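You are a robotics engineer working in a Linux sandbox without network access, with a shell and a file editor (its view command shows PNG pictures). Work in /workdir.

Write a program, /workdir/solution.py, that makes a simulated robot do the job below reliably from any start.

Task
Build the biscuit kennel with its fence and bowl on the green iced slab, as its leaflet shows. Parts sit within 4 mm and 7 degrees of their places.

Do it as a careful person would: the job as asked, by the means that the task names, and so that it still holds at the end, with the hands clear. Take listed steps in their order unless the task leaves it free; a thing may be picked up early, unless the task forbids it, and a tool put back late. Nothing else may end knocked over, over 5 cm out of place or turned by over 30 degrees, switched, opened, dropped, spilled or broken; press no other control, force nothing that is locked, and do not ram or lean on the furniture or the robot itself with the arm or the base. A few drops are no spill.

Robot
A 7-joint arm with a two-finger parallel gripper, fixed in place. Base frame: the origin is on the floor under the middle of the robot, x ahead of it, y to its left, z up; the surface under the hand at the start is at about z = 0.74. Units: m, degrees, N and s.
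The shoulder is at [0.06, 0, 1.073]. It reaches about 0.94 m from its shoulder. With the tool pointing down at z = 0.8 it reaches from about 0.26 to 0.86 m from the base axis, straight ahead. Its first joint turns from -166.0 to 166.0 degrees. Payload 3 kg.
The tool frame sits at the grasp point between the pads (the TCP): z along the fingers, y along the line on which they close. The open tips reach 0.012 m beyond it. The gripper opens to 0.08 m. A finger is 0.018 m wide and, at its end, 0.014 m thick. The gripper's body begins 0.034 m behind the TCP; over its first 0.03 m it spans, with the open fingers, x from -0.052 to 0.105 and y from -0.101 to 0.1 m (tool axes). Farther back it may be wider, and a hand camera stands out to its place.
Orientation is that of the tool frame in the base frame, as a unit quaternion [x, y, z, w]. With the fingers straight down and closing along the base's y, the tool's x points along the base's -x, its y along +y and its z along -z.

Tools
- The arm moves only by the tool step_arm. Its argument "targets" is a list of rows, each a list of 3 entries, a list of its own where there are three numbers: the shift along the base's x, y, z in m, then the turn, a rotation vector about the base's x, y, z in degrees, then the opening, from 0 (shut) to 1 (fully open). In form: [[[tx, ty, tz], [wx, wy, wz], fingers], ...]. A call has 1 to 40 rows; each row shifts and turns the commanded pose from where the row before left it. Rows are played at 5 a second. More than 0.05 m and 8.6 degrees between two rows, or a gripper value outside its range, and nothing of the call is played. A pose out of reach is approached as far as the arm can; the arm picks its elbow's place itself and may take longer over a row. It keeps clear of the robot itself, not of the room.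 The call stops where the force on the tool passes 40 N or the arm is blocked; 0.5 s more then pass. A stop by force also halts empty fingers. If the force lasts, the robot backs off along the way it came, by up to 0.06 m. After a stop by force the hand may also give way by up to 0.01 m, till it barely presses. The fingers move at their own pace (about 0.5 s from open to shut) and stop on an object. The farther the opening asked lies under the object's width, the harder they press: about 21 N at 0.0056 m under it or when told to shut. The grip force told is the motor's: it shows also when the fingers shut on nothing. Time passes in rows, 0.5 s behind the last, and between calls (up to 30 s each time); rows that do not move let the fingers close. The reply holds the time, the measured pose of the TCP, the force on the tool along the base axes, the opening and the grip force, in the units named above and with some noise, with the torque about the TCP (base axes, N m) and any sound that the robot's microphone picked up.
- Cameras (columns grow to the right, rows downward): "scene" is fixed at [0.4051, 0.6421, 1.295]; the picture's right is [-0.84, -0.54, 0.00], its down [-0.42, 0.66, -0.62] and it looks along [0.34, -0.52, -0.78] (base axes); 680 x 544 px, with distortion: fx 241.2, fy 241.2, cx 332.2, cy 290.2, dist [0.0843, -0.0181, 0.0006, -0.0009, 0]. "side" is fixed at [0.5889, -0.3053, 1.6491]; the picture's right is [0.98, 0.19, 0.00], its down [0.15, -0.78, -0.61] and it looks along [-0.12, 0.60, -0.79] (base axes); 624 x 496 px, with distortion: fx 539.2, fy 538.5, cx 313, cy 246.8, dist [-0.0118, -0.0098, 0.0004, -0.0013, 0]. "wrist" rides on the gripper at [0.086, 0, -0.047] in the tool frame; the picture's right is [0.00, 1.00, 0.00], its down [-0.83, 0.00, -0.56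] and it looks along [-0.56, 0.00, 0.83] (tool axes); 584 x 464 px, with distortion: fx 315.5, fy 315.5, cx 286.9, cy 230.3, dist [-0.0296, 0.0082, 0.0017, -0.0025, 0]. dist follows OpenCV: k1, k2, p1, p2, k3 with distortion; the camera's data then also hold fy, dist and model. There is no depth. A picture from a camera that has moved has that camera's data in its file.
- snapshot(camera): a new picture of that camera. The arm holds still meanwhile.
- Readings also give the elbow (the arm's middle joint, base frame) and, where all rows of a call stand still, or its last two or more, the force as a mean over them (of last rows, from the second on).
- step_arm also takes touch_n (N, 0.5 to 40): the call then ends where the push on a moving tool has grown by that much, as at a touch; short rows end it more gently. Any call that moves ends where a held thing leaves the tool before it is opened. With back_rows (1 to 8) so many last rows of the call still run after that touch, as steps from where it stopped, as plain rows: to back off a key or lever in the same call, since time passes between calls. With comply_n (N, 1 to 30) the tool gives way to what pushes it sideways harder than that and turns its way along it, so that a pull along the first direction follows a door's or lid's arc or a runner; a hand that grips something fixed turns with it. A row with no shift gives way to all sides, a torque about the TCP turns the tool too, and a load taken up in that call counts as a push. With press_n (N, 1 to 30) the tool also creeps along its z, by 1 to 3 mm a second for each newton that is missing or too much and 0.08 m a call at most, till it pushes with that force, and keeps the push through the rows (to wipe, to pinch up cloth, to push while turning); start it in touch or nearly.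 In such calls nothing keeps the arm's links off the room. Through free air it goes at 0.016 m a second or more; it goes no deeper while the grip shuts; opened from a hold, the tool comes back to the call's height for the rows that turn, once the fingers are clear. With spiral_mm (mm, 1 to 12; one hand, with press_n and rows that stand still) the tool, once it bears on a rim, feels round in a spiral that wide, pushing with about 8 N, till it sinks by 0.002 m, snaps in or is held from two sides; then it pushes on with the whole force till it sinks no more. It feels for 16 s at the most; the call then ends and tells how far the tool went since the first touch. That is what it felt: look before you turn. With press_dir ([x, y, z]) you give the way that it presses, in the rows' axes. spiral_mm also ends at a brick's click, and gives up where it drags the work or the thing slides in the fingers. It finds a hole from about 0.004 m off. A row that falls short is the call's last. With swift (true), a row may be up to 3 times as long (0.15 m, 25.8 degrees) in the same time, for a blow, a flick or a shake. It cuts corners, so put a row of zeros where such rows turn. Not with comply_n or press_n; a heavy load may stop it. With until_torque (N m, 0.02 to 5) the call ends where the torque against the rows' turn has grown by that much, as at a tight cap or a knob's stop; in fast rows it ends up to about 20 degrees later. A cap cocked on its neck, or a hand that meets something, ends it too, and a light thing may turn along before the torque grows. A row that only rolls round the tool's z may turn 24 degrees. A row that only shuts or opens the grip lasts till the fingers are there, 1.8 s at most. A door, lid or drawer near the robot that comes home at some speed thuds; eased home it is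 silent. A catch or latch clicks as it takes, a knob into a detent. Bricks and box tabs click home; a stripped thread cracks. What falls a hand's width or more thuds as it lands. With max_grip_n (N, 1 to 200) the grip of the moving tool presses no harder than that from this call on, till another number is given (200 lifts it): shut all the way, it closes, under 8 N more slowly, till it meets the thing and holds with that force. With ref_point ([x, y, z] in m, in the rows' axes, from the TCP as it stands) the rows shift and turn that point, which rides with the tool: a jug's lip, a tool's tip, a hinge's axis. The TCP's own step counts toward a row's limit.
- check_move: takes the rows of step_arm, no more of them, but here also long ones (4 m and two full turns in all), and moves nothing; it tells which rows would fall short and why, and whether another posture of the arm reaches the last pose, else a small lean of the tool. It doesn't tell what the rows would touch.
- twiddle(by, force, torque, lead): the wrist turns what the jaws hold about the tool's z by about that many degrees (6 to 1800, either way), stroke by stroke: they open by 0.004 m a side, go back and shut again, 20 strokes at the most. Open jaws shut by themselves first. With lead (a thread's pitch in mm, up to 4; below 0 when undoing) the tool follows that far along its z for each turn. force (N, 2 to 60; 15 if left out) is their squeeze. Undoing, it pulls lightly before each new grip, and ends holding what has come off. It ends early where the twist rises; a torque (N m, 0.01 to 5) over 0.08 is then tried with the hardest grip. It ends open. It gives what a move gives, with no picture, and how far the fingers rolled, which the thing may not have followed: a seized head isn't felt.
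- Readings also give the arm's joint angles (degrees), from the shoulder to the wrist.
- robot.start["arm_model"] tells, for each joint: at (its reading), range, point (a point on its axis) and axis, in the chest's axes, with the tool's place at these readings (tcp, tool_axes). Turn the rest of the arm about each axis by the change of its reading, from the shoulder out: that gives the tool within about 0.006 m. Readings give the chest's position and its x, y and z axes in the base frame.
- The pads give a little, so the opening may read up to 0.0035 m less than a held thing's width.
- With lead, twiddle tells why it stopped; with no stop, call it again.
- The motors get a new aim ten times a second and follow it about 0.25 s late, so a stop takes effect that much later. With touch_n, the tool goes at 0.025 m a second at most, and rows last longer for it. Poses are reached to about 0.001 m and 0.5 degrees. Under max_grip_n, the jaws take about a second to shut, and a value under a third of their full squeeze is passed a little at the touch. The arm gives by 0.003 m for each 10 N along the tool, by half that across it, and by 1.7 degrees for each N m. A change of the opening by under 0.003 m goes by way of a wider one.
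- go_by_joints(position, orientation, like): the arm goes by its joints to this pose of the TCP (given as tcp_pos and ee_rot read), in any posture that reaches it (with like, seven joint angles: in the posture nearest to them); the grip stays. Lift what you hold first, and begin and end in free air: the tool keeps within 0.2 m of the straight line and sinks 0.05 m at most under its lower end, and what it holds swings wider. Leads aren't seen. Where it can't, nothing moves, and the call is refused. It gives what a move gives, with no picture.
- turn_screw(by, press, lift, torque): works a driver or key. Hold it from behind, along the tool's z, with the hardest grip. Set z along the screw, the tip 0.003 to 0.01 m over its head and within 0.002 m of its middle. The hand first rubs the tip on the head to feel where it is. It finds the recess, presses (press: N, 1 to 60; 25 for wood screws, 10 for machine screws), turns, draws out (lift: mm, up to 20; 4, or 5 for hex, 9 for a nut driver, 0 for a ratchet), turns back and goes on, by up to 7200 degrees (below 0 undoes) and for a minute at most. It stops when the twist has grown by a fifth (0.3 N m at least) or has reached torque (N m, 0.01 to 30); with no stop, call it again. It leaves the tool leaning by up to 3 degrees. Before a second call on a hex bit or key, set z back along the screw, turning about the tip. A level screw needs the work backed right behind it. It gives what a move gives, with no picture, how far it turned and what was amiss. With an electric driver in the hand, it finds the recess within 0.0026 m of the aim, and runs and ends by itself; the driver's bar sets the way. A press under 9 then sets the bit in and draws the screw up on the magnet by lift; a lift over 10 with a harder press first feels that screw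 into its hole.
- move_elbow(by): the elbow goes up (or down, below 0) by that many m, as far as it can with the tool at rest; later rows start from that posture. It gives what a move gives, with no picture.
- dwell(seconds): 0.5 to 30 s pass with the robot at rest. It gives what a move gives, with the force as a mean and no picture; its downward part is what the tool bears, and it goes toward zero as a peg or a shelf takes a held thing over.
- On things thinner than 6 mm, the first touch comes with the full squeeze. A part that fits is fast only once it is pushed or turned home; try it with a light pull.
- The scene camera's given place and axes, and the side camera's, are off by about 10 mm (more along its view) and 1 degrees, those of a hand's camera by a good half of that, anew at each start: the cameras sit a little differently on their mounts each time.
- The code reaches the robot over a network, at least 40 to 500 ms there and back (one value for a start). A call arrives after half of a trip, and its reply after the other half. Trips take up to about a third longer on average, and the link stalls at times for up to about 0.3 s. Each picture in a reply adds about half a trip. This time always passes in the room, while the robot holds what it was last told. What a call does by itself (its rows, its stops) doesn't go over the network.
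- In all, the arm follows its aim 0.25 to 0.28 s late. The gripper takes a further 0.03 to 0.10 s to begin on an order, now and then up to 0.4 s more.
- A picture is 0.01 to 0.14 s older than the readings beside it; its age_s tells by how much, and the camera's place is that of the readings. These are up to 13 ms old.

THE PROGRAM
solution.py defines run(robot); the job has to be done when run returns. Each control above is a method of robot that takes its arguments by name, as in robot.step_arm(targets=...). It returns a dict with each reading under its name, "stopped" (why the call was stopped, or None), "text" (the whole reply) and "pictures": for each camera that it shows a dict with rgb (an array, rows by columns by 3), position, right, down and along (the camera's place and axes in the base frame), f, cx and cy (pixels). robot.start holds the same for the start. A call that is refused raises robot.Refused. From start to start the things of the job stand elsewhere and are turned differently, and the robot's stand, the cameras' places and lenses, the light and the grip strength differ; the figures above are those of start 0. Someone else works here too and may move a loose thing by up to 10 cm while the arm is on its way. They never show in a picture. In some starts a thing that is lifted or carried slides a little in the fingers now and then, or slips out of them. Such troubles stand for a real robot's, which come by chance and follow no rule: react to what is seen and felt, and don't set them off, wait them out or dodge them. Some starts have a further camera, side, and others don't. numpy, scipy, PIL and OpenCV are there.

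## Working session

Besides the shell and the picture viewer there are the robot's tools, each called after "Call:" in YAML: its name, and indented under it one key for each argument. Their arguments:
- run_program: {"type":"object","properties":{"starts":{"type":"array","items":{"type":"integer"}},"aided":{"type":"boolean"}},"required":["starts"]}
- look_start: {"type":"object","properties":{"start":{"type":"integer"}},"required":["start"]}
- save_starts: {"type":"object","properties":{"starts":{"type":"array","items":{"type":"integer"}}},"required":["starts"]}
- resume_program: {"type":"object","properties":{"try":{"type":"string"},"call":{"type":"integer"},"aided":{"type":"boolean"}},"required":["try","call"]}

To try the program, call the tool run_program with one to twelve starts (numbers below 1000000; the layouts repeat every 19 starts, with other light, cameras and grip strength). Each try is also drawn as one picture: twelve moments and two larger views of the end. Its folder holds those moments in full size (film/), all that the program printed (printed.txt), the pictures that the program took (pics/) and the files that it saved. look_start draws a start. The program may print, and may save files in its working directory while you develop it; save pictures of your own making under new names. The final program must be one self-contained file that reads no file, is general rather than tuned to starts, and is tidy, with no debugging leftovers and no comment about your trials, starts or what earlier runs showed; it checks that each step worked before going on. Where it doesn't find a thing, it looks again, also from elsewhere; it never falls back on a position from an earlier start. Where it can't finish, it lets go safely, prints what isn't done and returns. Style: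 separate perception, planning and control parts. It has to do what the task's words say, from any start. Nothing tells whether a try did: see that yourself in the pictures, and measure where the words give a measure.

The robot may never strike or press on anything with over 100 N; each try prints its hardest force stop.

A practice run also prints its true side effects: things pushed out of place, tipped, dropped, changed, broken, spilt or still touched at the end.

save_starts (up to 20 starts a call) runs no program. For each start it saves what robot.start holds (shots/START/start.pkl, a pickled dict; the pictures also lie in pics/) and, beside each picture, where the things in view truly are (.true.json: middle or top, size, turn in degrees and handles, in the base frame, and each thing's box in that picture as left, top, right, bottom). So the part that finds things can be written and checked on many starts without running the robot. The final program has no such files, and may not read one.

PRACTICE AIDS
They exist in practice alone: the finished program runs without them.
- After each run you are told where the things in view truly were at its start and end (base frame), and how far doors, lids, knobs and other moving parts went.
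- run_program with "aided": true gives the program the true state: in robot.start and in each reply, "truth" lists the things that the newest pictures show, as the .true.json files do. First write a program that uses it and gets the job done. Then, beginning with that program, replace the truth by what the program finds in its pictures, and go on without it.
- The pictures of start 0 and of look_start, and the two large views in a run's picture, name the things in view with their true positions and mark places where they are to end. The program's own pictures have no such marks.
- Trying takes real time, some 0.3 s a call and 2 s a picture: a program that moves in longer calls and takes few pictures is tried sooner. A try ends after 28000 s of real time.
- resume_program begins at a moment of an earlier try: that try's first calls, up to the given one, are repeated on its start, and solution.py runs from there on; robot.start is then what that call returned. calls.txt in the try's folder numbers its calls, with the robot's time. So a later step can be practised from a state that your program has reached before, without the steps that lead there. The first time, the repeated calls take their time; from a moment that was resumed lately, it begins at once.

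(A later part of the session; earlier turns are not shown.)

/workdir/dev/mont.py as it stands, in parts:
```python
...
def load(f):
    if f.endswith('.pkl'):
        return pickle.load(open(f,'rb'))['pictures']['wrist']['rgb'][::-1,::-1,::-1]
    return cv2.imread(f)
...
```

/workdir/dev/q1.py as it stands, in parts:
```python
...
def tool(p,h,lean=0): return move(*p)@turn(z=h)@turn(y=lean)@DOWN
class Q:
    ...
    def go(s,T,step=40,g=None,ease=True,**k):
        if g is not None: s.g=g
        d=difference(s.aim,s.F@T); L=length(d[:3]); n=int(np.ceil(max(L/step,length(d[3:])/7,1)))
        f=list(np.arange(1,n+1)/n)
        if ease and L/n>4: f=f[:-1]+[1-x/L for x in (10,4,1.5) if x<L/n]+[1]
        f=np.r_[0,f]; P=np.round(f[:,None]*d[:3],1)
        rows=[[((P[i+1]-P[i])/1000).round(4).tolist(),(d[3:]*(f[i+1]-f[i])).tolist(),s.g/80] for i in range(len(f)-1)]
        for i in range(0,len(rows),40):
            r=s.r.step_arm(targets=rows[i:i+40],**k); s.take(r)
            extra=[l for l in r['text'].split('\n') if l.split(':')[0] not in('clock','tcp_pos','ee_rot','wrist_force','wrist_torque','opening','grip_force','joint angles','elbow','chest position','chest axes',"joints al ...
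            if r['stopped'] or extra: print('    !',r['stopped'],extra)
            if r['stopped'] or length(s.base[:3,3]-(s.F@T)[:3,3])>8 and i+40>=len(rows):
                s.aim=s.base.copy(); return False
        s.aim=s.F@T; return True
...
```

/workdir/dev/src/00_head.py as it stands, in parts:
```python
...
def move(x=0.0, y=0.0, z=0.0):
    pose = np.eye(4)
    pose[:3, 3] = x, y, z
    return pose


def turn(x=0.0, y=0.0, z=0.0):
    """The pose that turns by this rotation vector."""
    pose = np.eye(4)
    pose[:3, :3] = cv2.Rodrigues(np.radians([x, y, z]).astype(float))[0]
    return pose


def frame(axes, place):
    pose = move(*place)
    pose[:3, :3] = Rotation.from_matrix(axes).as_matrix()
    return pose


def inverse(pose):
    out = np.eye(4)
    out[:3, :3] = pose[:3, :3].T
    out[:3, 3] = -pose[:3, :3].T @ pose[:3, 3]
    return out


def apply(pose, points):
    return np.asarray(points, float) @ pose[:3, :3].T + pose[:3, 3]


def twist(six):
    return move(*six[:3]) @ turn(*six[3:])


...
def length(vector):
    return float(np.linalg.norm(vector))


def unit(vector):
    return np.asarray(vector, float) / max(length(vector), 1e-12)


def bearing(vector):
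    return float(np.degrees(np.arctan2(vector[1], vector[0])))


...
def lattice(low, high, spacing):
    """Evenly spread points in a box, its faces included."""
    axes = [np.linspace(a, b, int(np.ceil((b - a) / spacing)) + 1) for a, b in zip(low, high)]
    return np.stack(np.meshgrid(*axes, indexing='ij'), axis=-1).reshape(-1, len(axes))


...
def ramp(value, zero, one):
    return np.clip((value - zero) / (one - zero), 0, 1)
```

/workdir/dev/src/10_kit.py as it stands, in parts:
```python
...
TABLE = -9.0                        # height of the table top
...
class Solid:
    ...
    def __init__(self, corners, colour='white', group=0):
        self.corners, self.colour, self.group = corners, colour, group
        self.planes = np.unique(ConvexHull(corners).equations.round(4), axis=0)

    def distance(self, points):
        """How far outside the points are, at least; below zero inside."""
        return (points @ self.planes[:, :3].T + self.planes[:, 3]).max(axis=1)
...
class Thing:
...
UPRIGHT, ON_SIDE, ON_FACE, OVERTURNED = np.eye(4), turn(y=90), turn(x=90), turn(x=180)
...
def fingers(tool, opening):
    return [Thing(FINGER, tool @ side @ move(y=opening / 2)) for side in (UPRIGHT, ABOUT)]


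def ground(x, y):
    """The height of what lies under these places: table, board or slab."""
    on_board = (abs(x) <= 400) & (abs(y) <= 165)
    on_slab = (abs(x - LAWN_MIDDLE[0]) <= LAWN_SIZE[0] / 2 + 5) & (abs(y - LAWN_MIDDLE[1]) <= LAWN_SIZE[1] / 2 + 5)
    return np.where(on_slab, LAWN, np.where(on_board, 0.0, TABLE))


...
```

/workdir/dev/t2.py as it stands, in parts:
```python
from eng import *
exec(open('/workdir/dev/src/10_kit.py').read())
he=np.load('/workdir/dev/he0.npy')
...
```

View /workdir/dev/a.png

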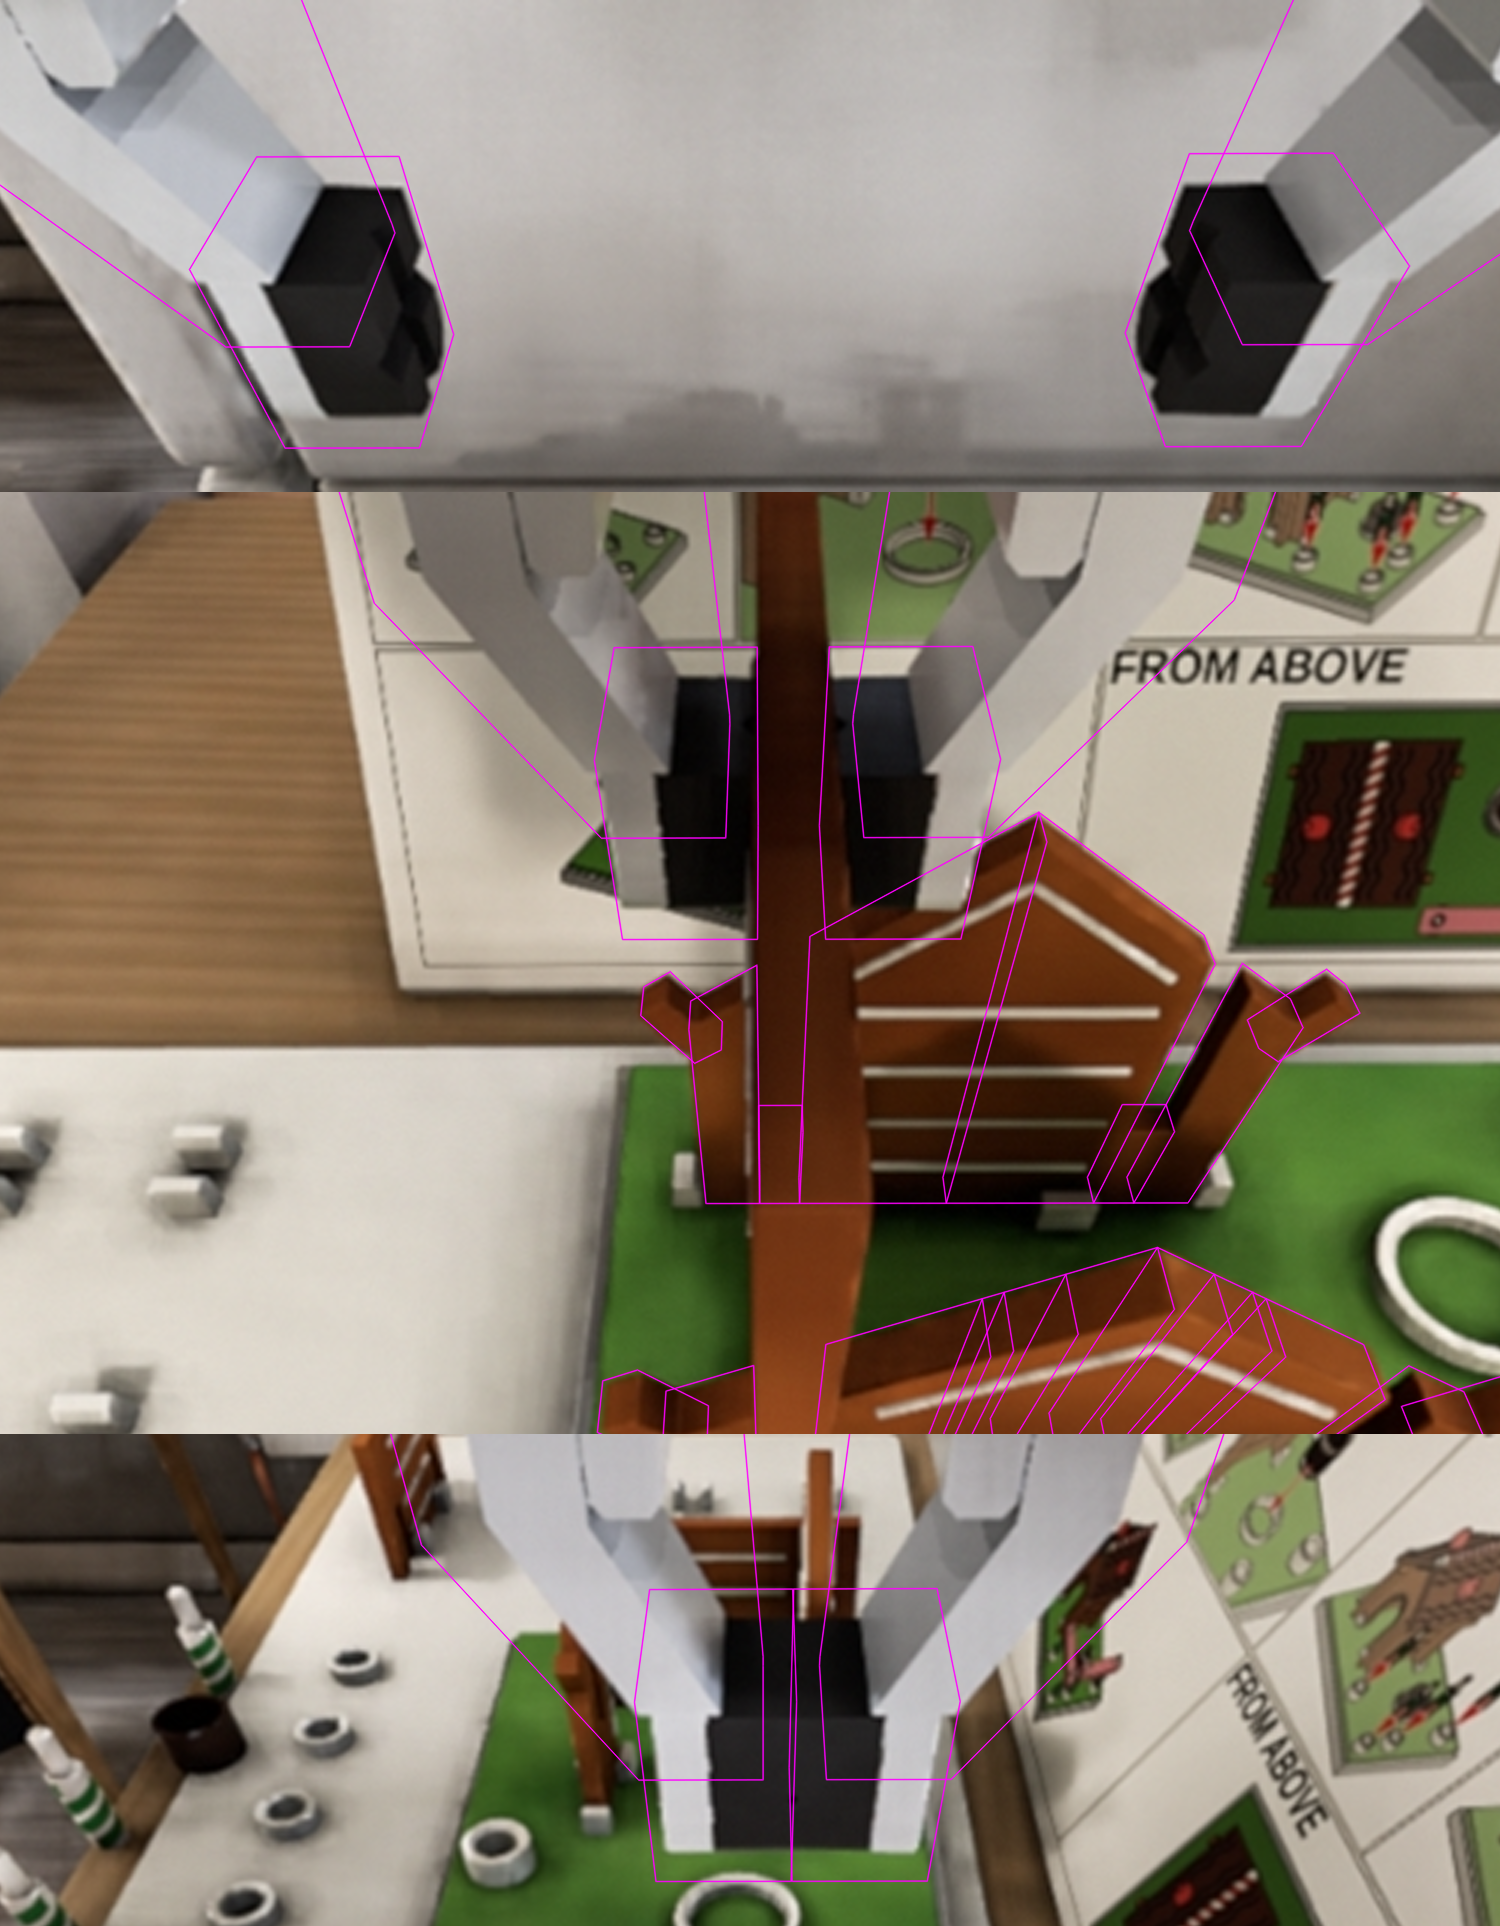

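View /workdir/dev/b.png

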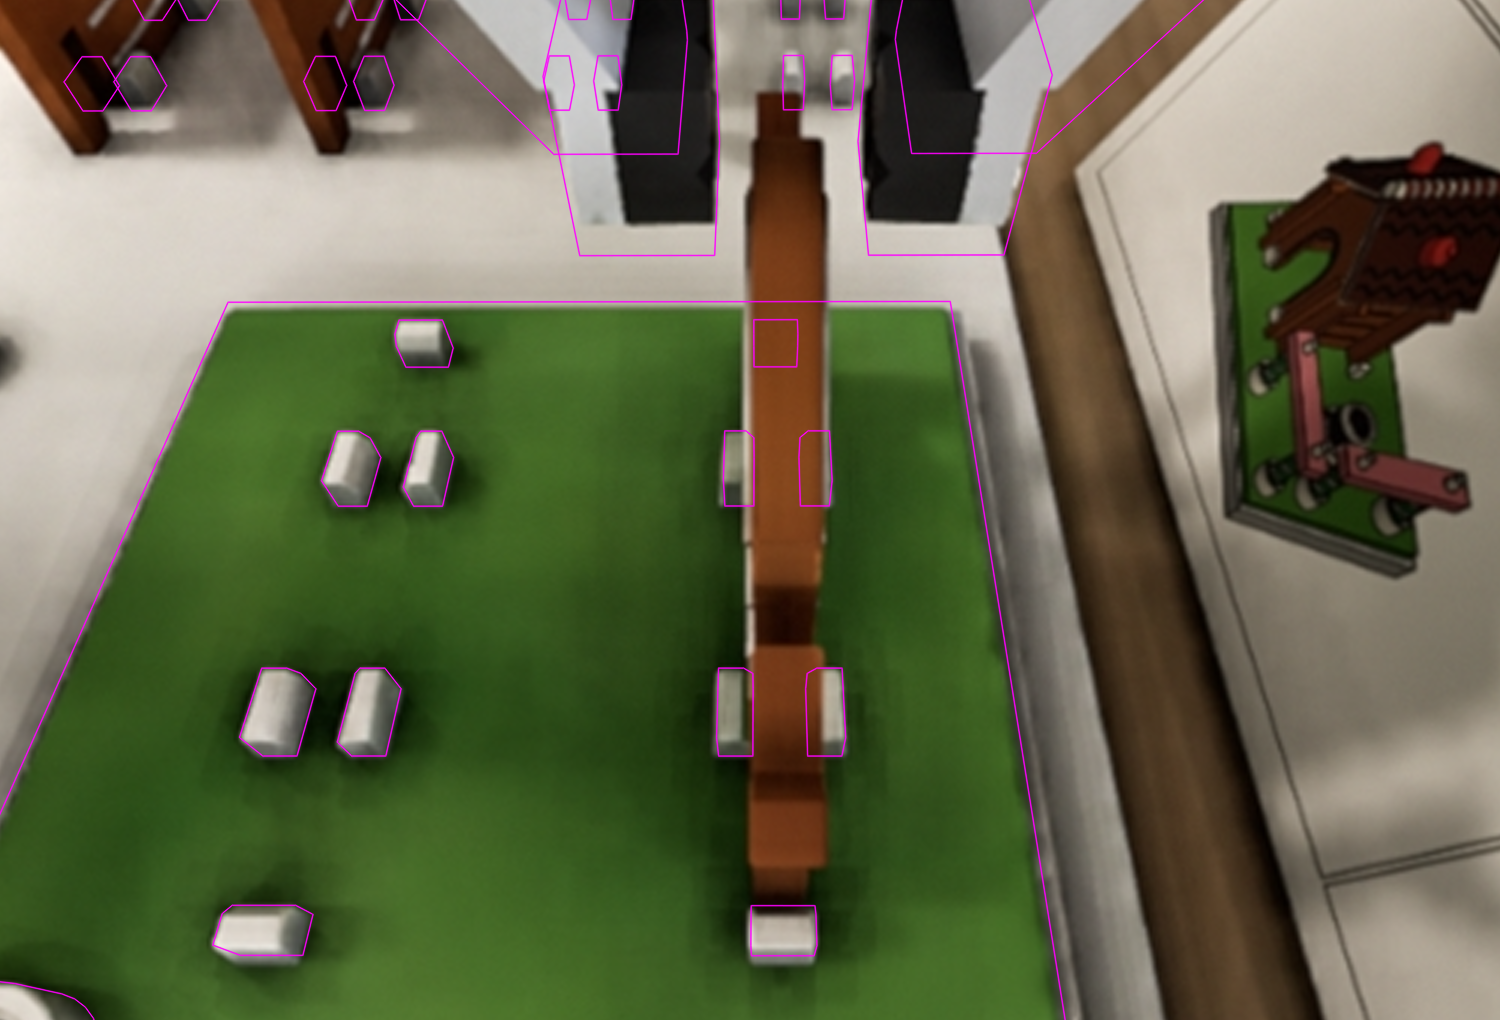

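```bash
cd /workdir && cat > dev/src/20_perception.py <<'E'


# ======================================================================================================================
# Perception
# ======================================================================================================================

# Colours after white balance: hue, saturation and brightness, each as (none, full, full, none).
COLOURS = {
    'lawn': ((62, 74, 120, 130), (0.28, 0.4, 2, 3), (0.04, 0.08, 2, 3)),
    'mint': ((116, 126, 175, 190), (0.2, 0.35, 2, 3), (0.04, 0.08, 2, 3)),
    'biscuit': ((2, 9, 28, 34), (0.6, 0.7, 2, 3), (0.06, 0.12, 2, 3)),
    'cocoa': ((-15, -3, 23, 29), (0.3, 0.42, 2, 3), (0.03, 0.07, 0.5, 0.62)),
    'red': ((-30, -18, 6, 12), (0.45, 0.6, 2, 3), (0.15, 0.25, 2, 3)),
    'pink': ((-50, -38, -3, 5), (0.08, 0.16, 0.62, 0.72), (0.18, 0.28, 2, 3)),
    'carob': ((-99, -98, 400, 401), (-2, -1, 2, 3), (-2, -1, 0.17, 0.27)),
    'white': ((-99, -98, 400, 401), (-2, -1, 0.24, 0.36), (0.16, 0.28, 2, 3)),
}
PART_COLOURS = 'mint', 'biscuit', 'cocoa', 'red', 'pink', 'carob'
ICING_GAP = {'mint': 6, 'red': 7, 'biscuit': 3, 'cocoa': 4}       # width of the white stripes in a colour, in mm


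def sample(image, pixels):
    flat = pixels.reshape(-1, 2).astype(np.float32)
    rows = np.pad(flat, ((0, -len(flat) % 256 + 256), (0, 0))).reshape(-1, 256, 2)
    values = cv2.remap(image, rows, None, cv2.INTER_LINEAR)
    return values.reshape(-1, *image.shape[2:])[:len(flat)].reshape(*pixels.shape[:-1], *image.shape[2:])


class View:
    """A picture without its distortion.  `given` is the camera's pose as the robot tells it, in the base frame."""

    def __init__(self, picture, opening=0.0, white=(1, 1, 1)):
        self.lens = np.array([[picture['f'], 0, picture['cx']], [0, picture.get('fy', picture['f']), picture['cy']],
                              [0, 0, 1]], float)
        self.size = picture['rgb'].shape[1::-1]
        source, _ = cv2.initUndistortRectifyMap(self.lens, np.array(picture.get('dist', np.zeros(5)), float), None,
                                                self.lens, self.size, cv2.CV_32FC2)
        self.valid = ((source > 2) & (source < np.subtract(self.size, 3))).all(axis=2).astype(np.uint8)
        rgb = cv2.remap(picture['rgb'].astype(np.float32) / 255, source, None, cv2.INTER_CUBIC,
                        borderMode=cv2.BORDER_REPLICATE)
        self.rgb = cv2.GaussianBlur(rgb.clip(0, 1), (0, 0), 0.7) / np.float32(white)
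        self.given = frame(np.array([picture['right'], picture['down'], picture['along']]).T,
                           np.array(picture['position']) * 1000)
        self.opening, self.shades = opening, {}
        self.camera = self.tool = None              # in the board frame, once that is known

    def project(self, points):
        """Pixels of points that are given in the camera's frame."""
        return points[..., :2] / np.maximum(points[..., 2:], 1) * np.diag(self.lens)[:2] + self.lens[:2, 2]

    def shows(self, pixels):
        return sample(self.valid, pixels) > 0

    def shade(self, colour, distance=None):
        """How much each pixel is of a colour; with a distance, the stripes of icing seen from there are filled in."""
        gap = int(ICING_GAP.get(colour, 0) * self.lens[0, 0] / distance / 2 + 0.7) if distance else 0
        if (colour, gap) not in self.shades:
            if gap:
                disc = cv2.getStructuringElement(cv2.MORPH_ELLIPSE, (2 * gap + 1,) * 2)
                shade = cv2.morphologyEx(self.shade(colour), cv2.MORPH_CLOSE, disc)
            else:
                hue, saturation, value = cv2.split(cv2.cvtColor(self.rgb, cv2.COLOR_RGB2HSV))
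                channels = (hue + 90) % 360 - 90, saturation, value
                shade = 255 * np.min([np.minimum(ramp(c, a, b), ramp(c, e, d))
                                      for c, (a, b, d, e) in zip(channels, COLOURS[colour])], axis=0)
            self.shades[colour, gap] = shade.astype(np.uint8)
        return self.shades[colour, gap]

    def hidden(self, points, things):
        """Which of these points lie behind the things or the fingers."""
        hidden = np.zeros(len(points), bool)
        for thing in things + fingers(self.tool, self.opening):
            local = inverse(thing.pose)
            eye = apply(local, self.camera[:3, 3])
            rays = apply(local, points) - eye
            span = np.linalg.norm(rays, axis=1)
            rays /= span[:, None]
            for solid in thing.kind.solids:
                middle = solid.middle - eye
                near = np.flatnonzero(~hidden & (middle @ middle - (rays @ middle) ** 2 < solid.radius ** 2))
                if len(near):
                    slope = rays[near] @ solid.planes[:, :3].T + 1e-9
                    cross = -(solid.planes[:, :3] @ eye + solid.planes[:, 3] + 0.1) / slope
                    enter = np.where(slope < 0, cross, 0).max(axis=1)
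                    leave = np.where(slope > 0, cross, np.inf).min(axis=1)
                    hidden[near] = np.minimum(leave, span[near] - 1.5) > enter
        return hidden


@dataclass
class Edges:
    """Points on a thing's outline in one view, and where the picture has an edge for each."""
    points: np.ndarray              # in the thing's frame
    normals: np.ndarray             # outward, in the picture
    pixels: np.ndarray
    weights: np.ndarray             # zero where there is none


def outline(view, kind, pose):
    """Points along the outline of a thing at a pose in the camera's frame, with their normals and their solids."""
    covered, found = {}, []
    for number, solid in enumerate(kind.solids):
        corners = apply(pose, solid.corners)
        if corners[:, 2].min() < 10:
            continue
        pixels = view.project(corners)
        start = cv2.convexHull(pixels.astype(np.float32), returnPoints=False)[:, 0]
        end = np.roll(start, -1)
        mask = covered.setdefault(solid.group, np.zeros_like(view.valid))
        cv2.fillConvexPoly(mask, np.round(pixels[start] * 16).astype(np.int32), 1, shift=4)
        sides = pixels[end] - pixels[start]
        spans = np.linalg.norm(sides, axis=1)
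        marks = np.r_[0, np.cumsum(spans)]
        along = np.arange(1.25, marks[-1], 2.5)
        side = np.searchsorted(marks, along) - 1
        share = (along - marks[side]) / spans[side]
        near, far = share * corners[start[side], 2], (1 - share) * corners[end[side], 2]
        share = (near / (near + far))[:, None]
        points = solid.corners[start[side]] * (1 - share) + solid.corners[end[side]] * share
        found.append(np.c_[points, sides[side, ::-1] * (1, -1) / spans[side, None], np.full(len(side), number)])
    found = np.vstack(found + [np.zeros((0, 6))])
    points, normals, numbers = found[:, :3], found[:, 3:5], found[:, 5].astype(int)
    pixels = view.project(apply(pose, points))
    keep = view.shows(pixels + 3 * normals) & view.shows(pixels - 3 * normals)
    groups = np.array([solid.group for solid in kind.solids])[numbers]
    for group, mask in covered.items():
        keep &= (groups != group) | (sample(mask, pixels + 2 * normals) == 0)
    return points[keep], normals[keep], numbers[keep]


def find_edges(view, thing, pose, reach, others):
    """For each visible point of the outline, the best edge within `reach` mm that has the right colour inside it."""
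    kind = thing.kind
    points, normals, numbers = outline(view, kind, pose)
    visible = ~view.hidden(apply(view.camera @ pose, points), others + [Thing(kind, view.camera @ pose)])
    points, normals, numbers = points[visible], normals[visible], numbers[visible]
    distance = length(apply(pose, kind.middle))
    steps = int(2 * max(reach * view.lens[0, 0] / distance, 2))
    offsets = np.arange(-steps - 8, steps + 9) / 2
    pixels = view.project(apply(pose, points))
    lines = pixels[:, None] + offsets[:, None] * normals[:, None]
    aside = normals[:, None, ::-1] * (1, -1)
    left, right = sample(view.rgb, lines + aside), sample(view.rgb, lines - aside)
    profile = (left + right) / 2
    brightness = 0.25 + profile[:, 1:-1].max(axis=2)
    rise = np.linalg.norm(profile[:, 2:] - profile[:, :-2], axis=2)
    slant = np.linalg.norm(left - right, axis=2)[:, 1:-1] / 2
    shade = np.zeros(lines.shape[:2], np.float32)
    colours = np.array([solid.colour for solid in kind.solids])[numbers]
    for colour in set(colours):
        shade[colours == colour] = sample(view.shade(colour, distance), lines[colours == colour]) / 255
    if kind.colour != 'lawn':
        shade[colours == 'white'] *= 1 - sample(view.shade(kind.colour, distance), lines[colours == 'white']) / 255
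    at = np.arange(8, len(offsets) - 8)
    inside = np.mean([shade[:, at - k] for k in (3, 5, 7)], axis=0)
    outside = np.mean([shade[:, at + k] for k in (3, 5, 7)], axis=0)
    before, peak, after = rise[:, at - 2], rise[:, at - 1], rise[:, at]
    strength = ramp(peak / brightness[:, at - 1], 0.015, 0.1) + peak
    score = (strength * inside * (1 - (0.65 if reach <= 2 else 0.95) * outside) * ramp(slant[:, at - 1] / (peak + 1e-6), 0.8, 0.4)
             * (peak >= before) * (peak > after))
    rows, best = np.arange(len(points)), (score * (1 - 0.4 * (offsets[at] / (steps / 2)) ** 2)).argmax(axis=1)
    before, peak, after = before[rows, best], peak[rows, best], after[rows, best]
    shift = offsets[at][best] + (0.25 * (before - after) / np.minimum(before - 2 * peak + after, -1e-6)).clip(-0.5, 0.5)
    return Edges(points, normals, pixels + shift[:, None] * normals, ramp(score[rows, best], 0.05, 0.6))


def misfit(view, edges, pose):
    return ((view.project(apply(pose, edges.points)) - edges.pixels) * edges.normals).sum(axis=1)


def adjust(thing, views, seen_at, spread, reaches, others):
    """The numbers x, each within about its spread of zero, for which the poses seen_at(view, x) match the pictures."""
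    x, prior = np.zeros(len(spread)), np.diag(1 / np.square(spread, dtype=float))
    for reach in reaches:
        found = [find_edges(view, thing, seen_at(view, x), reach, others) for view in views]
        weights = np.concatenate([edges.weights for edges in found])
        scale = np.concatenate([np.full(len(edges.weights), max(0.6, 0.3 * reach * view.lens[0, 0] / length(
            apply(seen_at(view, x), thing.kind.middle)))) for view, edges in zip(views, found)])

        def errors(values):
            return np.concatenate([misfit(view, edges, seen_at(view, values)) for view, edges in zip(views, found)])

        start, error = x, errors(x)
        slopes = np.array([errors(x + step) - error for step in np.eye(len(x)) * 0.01]).T / 0.01
        for _ in range(6):
            trust = weights / (1 + ((error + slopes @ (x - start)) / scale) ** 2) ** 2 / (1.5 * scale) ** 2
            weighted = slopes.T * trust
            x = start - np.linalg.solve(weighted @ slopes + prior, weighted @ error + prior @ start)
    return x


def judge(thing, views, others):
    """How well the pictures show the thing at its pose: by its colour, and by edges along its outline."""
    coloured, edged = [], []
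    core = apply(thing.pose, thing.kind.core)
    for view in views:
        pose = inverse(view.camera) @ thing.pose
        distance = length(apply(pose, thing.kind.middle))
        pixels = view.project(apply(pose, thing.kind.core))
        pixels = pixels[view.shows(pixels) & ~view.hidden(core, others)]
        coloured.append(sample(view.shade(thing.kind.colour, distance), pixels) / 255)
        edges = find_edges(view, thing, pose, 2, others)
        limit = max(1.2, 0.6 * view.lens[0, 0] / distance)
        edged.append((edges.weights > 0.1) & (abs(misfit(view, edges, pose)) < limit))
    coloured, edged = np.concatenate(coloured), np.concatenate(edged)
    return float(coloured.sum() / (len(coloured) + 3) * edged.sum() / (len(edged) + 3))


def level(kind, pose):
    """A round thing has no turn about its axis: give it the one in which its y axis lies level."""
    if not kind.round or abs(pose[2, 2]) > 0.9999:
        return pose
    across = unit(np.cross((0, 0, 1), pose[:3, 2]))
    return frame(np.c_[np.cross(across, pose[:3, 2]), across, pose[:3, 2]], pose[:3, 3])


def refine(thing, views, others, spread=(5, 5, 3, 3, 3, 5), reaches=(6, 4, 2, 1.5), pivot=None):
    """The thing at the pose near its own that fits the views best.  The spread is given in the pivot's axes."""
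    pivot = move(*thing.middle) if pivot is None else pivot
    rest = inverse(pivot) @ thing.pose
    x = adjust(thing, views, lambda view, x: inverse(view.camera) @ pivot @ twist(x) @ rest, spread, reaches, others)
    better = Thing(thing.kind, level(thing.kind, pivot @ twist(x) @ rest))
    better.quality = judge(better, views, others)
    return better


class Votes:
    """For each cell of the space over the table, what the views say about its colour."""
    CELL, LOW, SHAPE = 3.0, np.array([-444.0, -228.0, TABLE]), (310, 146, 52)

    def __init__(self, views):
        self.counts = np.zeros((self.SHAPE[2], self.SHAPE[1], self.SHAPE[0], 8), np.uint8)
        for view in views:
            shades = [view.shade(colour, view.camera[2, 3] * 1.15) > 127 for colour in PART_COLOURS]
            valid = view.valid.copy()
            for finger in fingers(inverse(view.camera) @ view.tool, view.opening):
                for solid in finger.kind.solids:
                    pixels = view.project(apply(finger.pose, solid.corners))
                    cv2.fillConvexPoly(valid, cv2.convexHull(pixels.astype(np.int32)), 0)
            labels = np.dstack(shades + [np.any(shades, axis=0), valid > 0]) * valid[..., None]
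            grid = view.lens @ (inverse(view.camera) @ move(*self.LOW))[:3] * (self.CELL, self.CELL, self.CELL, 1)
            for z in range(self.SHAPE[2]):
                plane = np.c_[grid[:, :2], grid[:, 2] * z + grid[:, 3]]
                self.counts[z] += cv2.warpPerspective(labels, plane, self.SHAPE[:2],
                                                      flags=cv2.INTER_NEAREST | cv2.WARP_INVERSE_MAP)

    def filled(self, colour):
        """The share of the views that see the colour in a cell.  One that sees another part there counts little."""
        own, parts, seen = (self.counts[..., n].astype(np.float32) for n in (PART_COLOURS.index(colour), 6, 7))
        return own / (own + 0.3 * (parts - own) + (seen - parts) + 0.3)

    def guesses(self, kind, count, lifts=(0, 7)):
        """The likeliest poses of things of a kind that rest on the ground or so much over it."""
        filled = np.pad(self.filled(kind.colour), 32)
        strides = np.array(filled.strides[::-1]) // filled.itemsize
        filled = filled.ravel()
        flat = self.LOW[:2] + self.CELL * lattice((0, 0), np.subtract(self.SHAPE[:2], 1), 1)
        found = []
        for rest, lift in itertools.product(kind.rests, lifts):
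            floor = apply(rest, kind.corners - kind.middle)[:, 2].min()
            places = np.c_[flat, ground(*flat.T) + lift - floor]
            cells = (np.round((places - self.LOW) / self.CELL).astype(int) + 32) @ strides
            span = 1 if kind.round and rest is UPRIGHT else 360 if rest is not UPRIGHT else 180
            for heading in np.arange(0, span, min(30, 400 / kind.radius)):
                turned = turn(z=heading) @ rest
                core, halo = (np.round(apply(turned, points - kind.middle) / self.CELL).astype(int) @ strides
                              for points in (kind.core, kind.halo))
                likely = np.arange(len(cells))
                for some_core in (core[:2], core[:8], core[:24]):
                    likely = likely[filled[cells[likely, None] + some_core].mean(axis=1) > 0.3]
                scores = (filled[cells[likely, None] + core].mean(axis=1)
                          - filled[cells[likely, None] + halo].mean(axis=1))
                found += [(score, places[cell], turned) for score, cell in zip(scores, likely) if score > 0.15]
        found.sort(key=lambda guess: -guess[0])
        chosen = []
        for score, place, turned in found:
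            if len(chosen) < count and all(length(place - other.middle) > 0.4 * kind.radius + 6 for other in chosen):
                chosen.append(Thing(kind, move(*place) @ turned @ move(*-kind.middle), score))
        return chosen
E
python - <<'E'
s=open('/workdir/dev/src/10_kit.py').read()
s=s.replace("""equations.round(4), axis=0)
""","""equations.round(4), axis=0)
        self.middle = corners.mean(axis=0)
        self.radius = np.linalg.norm(corners - self.middle, axis=1).max()
""")
open('/workdir/dev/src/10_kit.py','w').write(s)
E
cat > dev/lib.py <<'E'
import glob,pickle,time,sys
for f in sorted(glob.glob('/workdir/dev/src/[0-9]*.py')): exec(compile(open(f).read(),f,'exec'))
np.set_printoptions(suppress=True,precision=2,linewidth=200)
MG=frame(np.array([[0,-.8269,-.5624],[1,0,0],[0,-.5624,.8269]]),(85.8,0,-47.6))
def old(f,opening=80,white=(1.03,1,.95)):
    he=np.load('/workdir/dev/he0.npy'); F=move(529.2,319.7,749.1)@turn(z=-45)
    d=pickle.load(open(f,'rb')); v=View(d['pictures']['wrist'],d.get('opening',opening/1000)*1000,white)
    v.camera=inverse(F)@v.given@twist(he); v.tool=inverse(F)@v.given@inverse(MG); return v
def V0(n): return old(f'/workdir/runs/002_start0/{n}.pkl' if n[0]=='v' else f'/workdir/runs/003_start0/{n}.pkl' if n[0]=='w' else f'/workdir/runs/007_start0/{n}.pkl')
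def bgr(v,s=1): return cv2.resize((v.rgb[:,:,::-1].clip(0,1)*255).astype(np.uint8),None,fx=s,fy=s,interpolation=cv2.INTER_CUBIC)
def sheet(ims,nc,out='/workdir/dev/a.png'):
    ims=list(ims); h=max(i.shape[0] for i in ims); w=max(i.shape[1] for i in ims)
    ims=[np.pad(i,((0,h-i.shape[0]),(0,w-i.shape[1]),(0,0))) for i in ims]
    while len(ims)%nc: ims.append(np.zeros_like(ims[0]))
    cv2.imwrite(out,np.vstack([np.hstack(ims[i:i+nc]) for i in range(0,len(ims),nc)]))
PAL=dict(white=(110,110,110),lawn=(0,120,0),cocoa=(120,40,40),biscuit=(0,140,255),carob=(255,0,0),pink=(255,150,255),red=(0,0,255),mint=(255,255,0))
def classes(v):
    im=np.zeros(v.rgb.shape,np.uint8)
    for c,col in PAL.items(): im[v.shade(c,v.camera[2,3]*1.15 if v.camera is not None else 300)>127]=col
    im[(v.shade('cocoa')>127)&(v.shade('biscuit')>127)&(v.shade('carob')<128)]=(0,70,130)
    return im
def overlay(v,things,others=(),s=3,crop=True,reach=2):
    im=bgr(v,s); P=[]
    for t in things:
        pose=inverse(v.camera)@t.pose; e=find_edges(v,t,pose,reach,[o for o in others if o is not t]); m=misfit(v,e,pose); p=v.project(apply(pose,e.points)); P.append(p)
        for q,w,r in zip(p,e.weights,m):
            cv2.circle(im,tuple(np.round(((q+.5)*s-.5)*16).astype(int)),int(16*max(1,s/2.5)),(0,255,255) if w>.1 and abs(r)<1.2 else (255,0,255) if w>.1 else (255,80,0),-1,cv2.LINE_AA,4)
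    P=np.vstack(P) if P else np.zeros((0,2))
    if crop and len(P):
        a=np.maximum(P.min(0)-15,0).astype(int)*s; b=(P.max(0)+15).astype(int)*s; im=im[a[1]:b[1],a[0]:b[0]]
    return im[::-1,::-1]
def show(t): 
    z=t.pose[:3,2]; return f"{t.kind.name:13s} at {t.pose[:3,3].round(1)} yaw {bearing(t.pose[:3,0]):.1f} z {z.round(3)} q {t.quality:.2f}"
E
cat > dev/t3.py <<'E'
from lib import *
ims=[]
for n in 'v08 v12 v14 w17 o7 b6'.split():
    v=V0(n); ims+= [bgr(v)[::-1,::-1],classes(v)[::-1,::-1]]
sheet([cv2.resize(i,None,fx=.8,fy=.8,interpolation=cv2.INTER_AREA) for i in ims],4)
for i in range(15): v=V0(f'v{i:02d}'); print(i,v.tool[:3,3].round(),round(bearing(-v.tool[:3,0])),v.tool[:3,2].round(2))
for i in range(26): v=V0(f'w{i:02d}'); print('w',i,v.tool[:3,3].round(),round(bearing(-v.tool[:3,0])),v.tool[:3,2].round(2))
E
cd dev && python t3.py
```

```text
0 [ -4.  80. 341.] 90 [ 0.    0.27 -0.96]
1 [-90. 173. 284.] 90 [ 0.    0.27 -0.96]
2 [ 88. 171. 282.] 90 [ 0.    0.27 -0.96]
3 [-89. 168. 201.] 90 [ 0.    0.11 -0.99]
4 [ 89. 167. 200.] 90 [ 0.   0.1 -1. ]
5 [ -1.  84. 175.] 90 [-0.   -0.49 -0.87]
6 [-51.  53. 104.] 90 [ 0.01 -0.07 -1.  ]
7 [ 69.  50. 103.] 90 [ 0.   -0.07 -1.  ]
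8 [-269.  -68.  215.] 90 [-0. -0. -1.]
9 [-269. -143.  126.] 90 [-0.    0.19 -0.98]
10 [-271.    1.  166.] 90 [ 0.   0.1 -1. ]
11 [-271.   76.  166.] 90 [ 0.    0.1  -0.99]
12 [269. -97. 112.] 90 [-0.   -0.01 -1.  ]
13 [268.  62. 119.] 90 [-0.   -0.01 -1.  ]
14 [  -0. -182.  111.] 90 [-0.   -0.01 -1.  ]
w 0 [-74.  53. 125.] 0 [-0. -0. -1.]
w 1 [56. 57. 96.] 0 [-0. -0. -1.]
w 2 [ 60.  56. 132.] 45 [-0.17 -0.17 -0.97]
w 3 [-63.  68.  93.] 135 [ 0.17 -0.17 -0.97]
w 4 [-47.  57.  98.] 180 [ 0.01  0.   -1.  ]
w 5 [74. 54. 95.] -180 [ 0.  0. -1.]
w 6 [  3. -57.  99.] 90 [-0.    0.36 -0.93]
w 7 [111.  -3.  97.] 90 [ 0.    0.27 -0.96]
w 8 [-54.  10.  88.] 0 [ 0.19 -0.   -0.98]
w 9 [-265.   78.  187.] 0 [-0.16 -0.   -0.99]
w 10 [-259.  -70.  162.] 0 [-0.16 -0.   -0.99]
w 11 [-271.   94.  199.] -90 [-0.  0. -1.]
w 12 [-270.  -33.  175.] -90 [-0.  0. -1.]
w 13 [-181.   78.  222.] -180 [-0.19 -0.   -0.98]
w 14 [-270.  -28.  159.] 90 [ 0.    0.36 -0.93]
w 15 [-269. -158.  109.] 90 [-0.    0.44 -0.9 ]
w 16 [-230. -150.  136.] 135 [-0.19  0.19 -0.96]
w 17 [ -31. -202.   89.] 90 [-0.    0.44 -0.9 ]
w 18 [ 103. -149.   86.] 90 [-0.01  0.36 -0.93]
w 19 [ -63. -159.   79.] 135 [-0.08  0.07 -0.99]
w 20 [ 268. -122.   78.] 90 [-0.    0.28 -0.96]
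w 21 [269. -55.  95.] 90 [-0.   -0.49 -0.87]
w 22 [249. -91.  92.] 0 [ 0.19  0.   -0.98]
w 23 [195.  83.  93.] 0 [ 0.19  0.   -0.98]
w 24 [205. 100. 110.] 45 [ 0.01 -0.17 -0.98]
w 25 [259.  40.  90.] 40 [ 0.01  0.57 -0.82]
```

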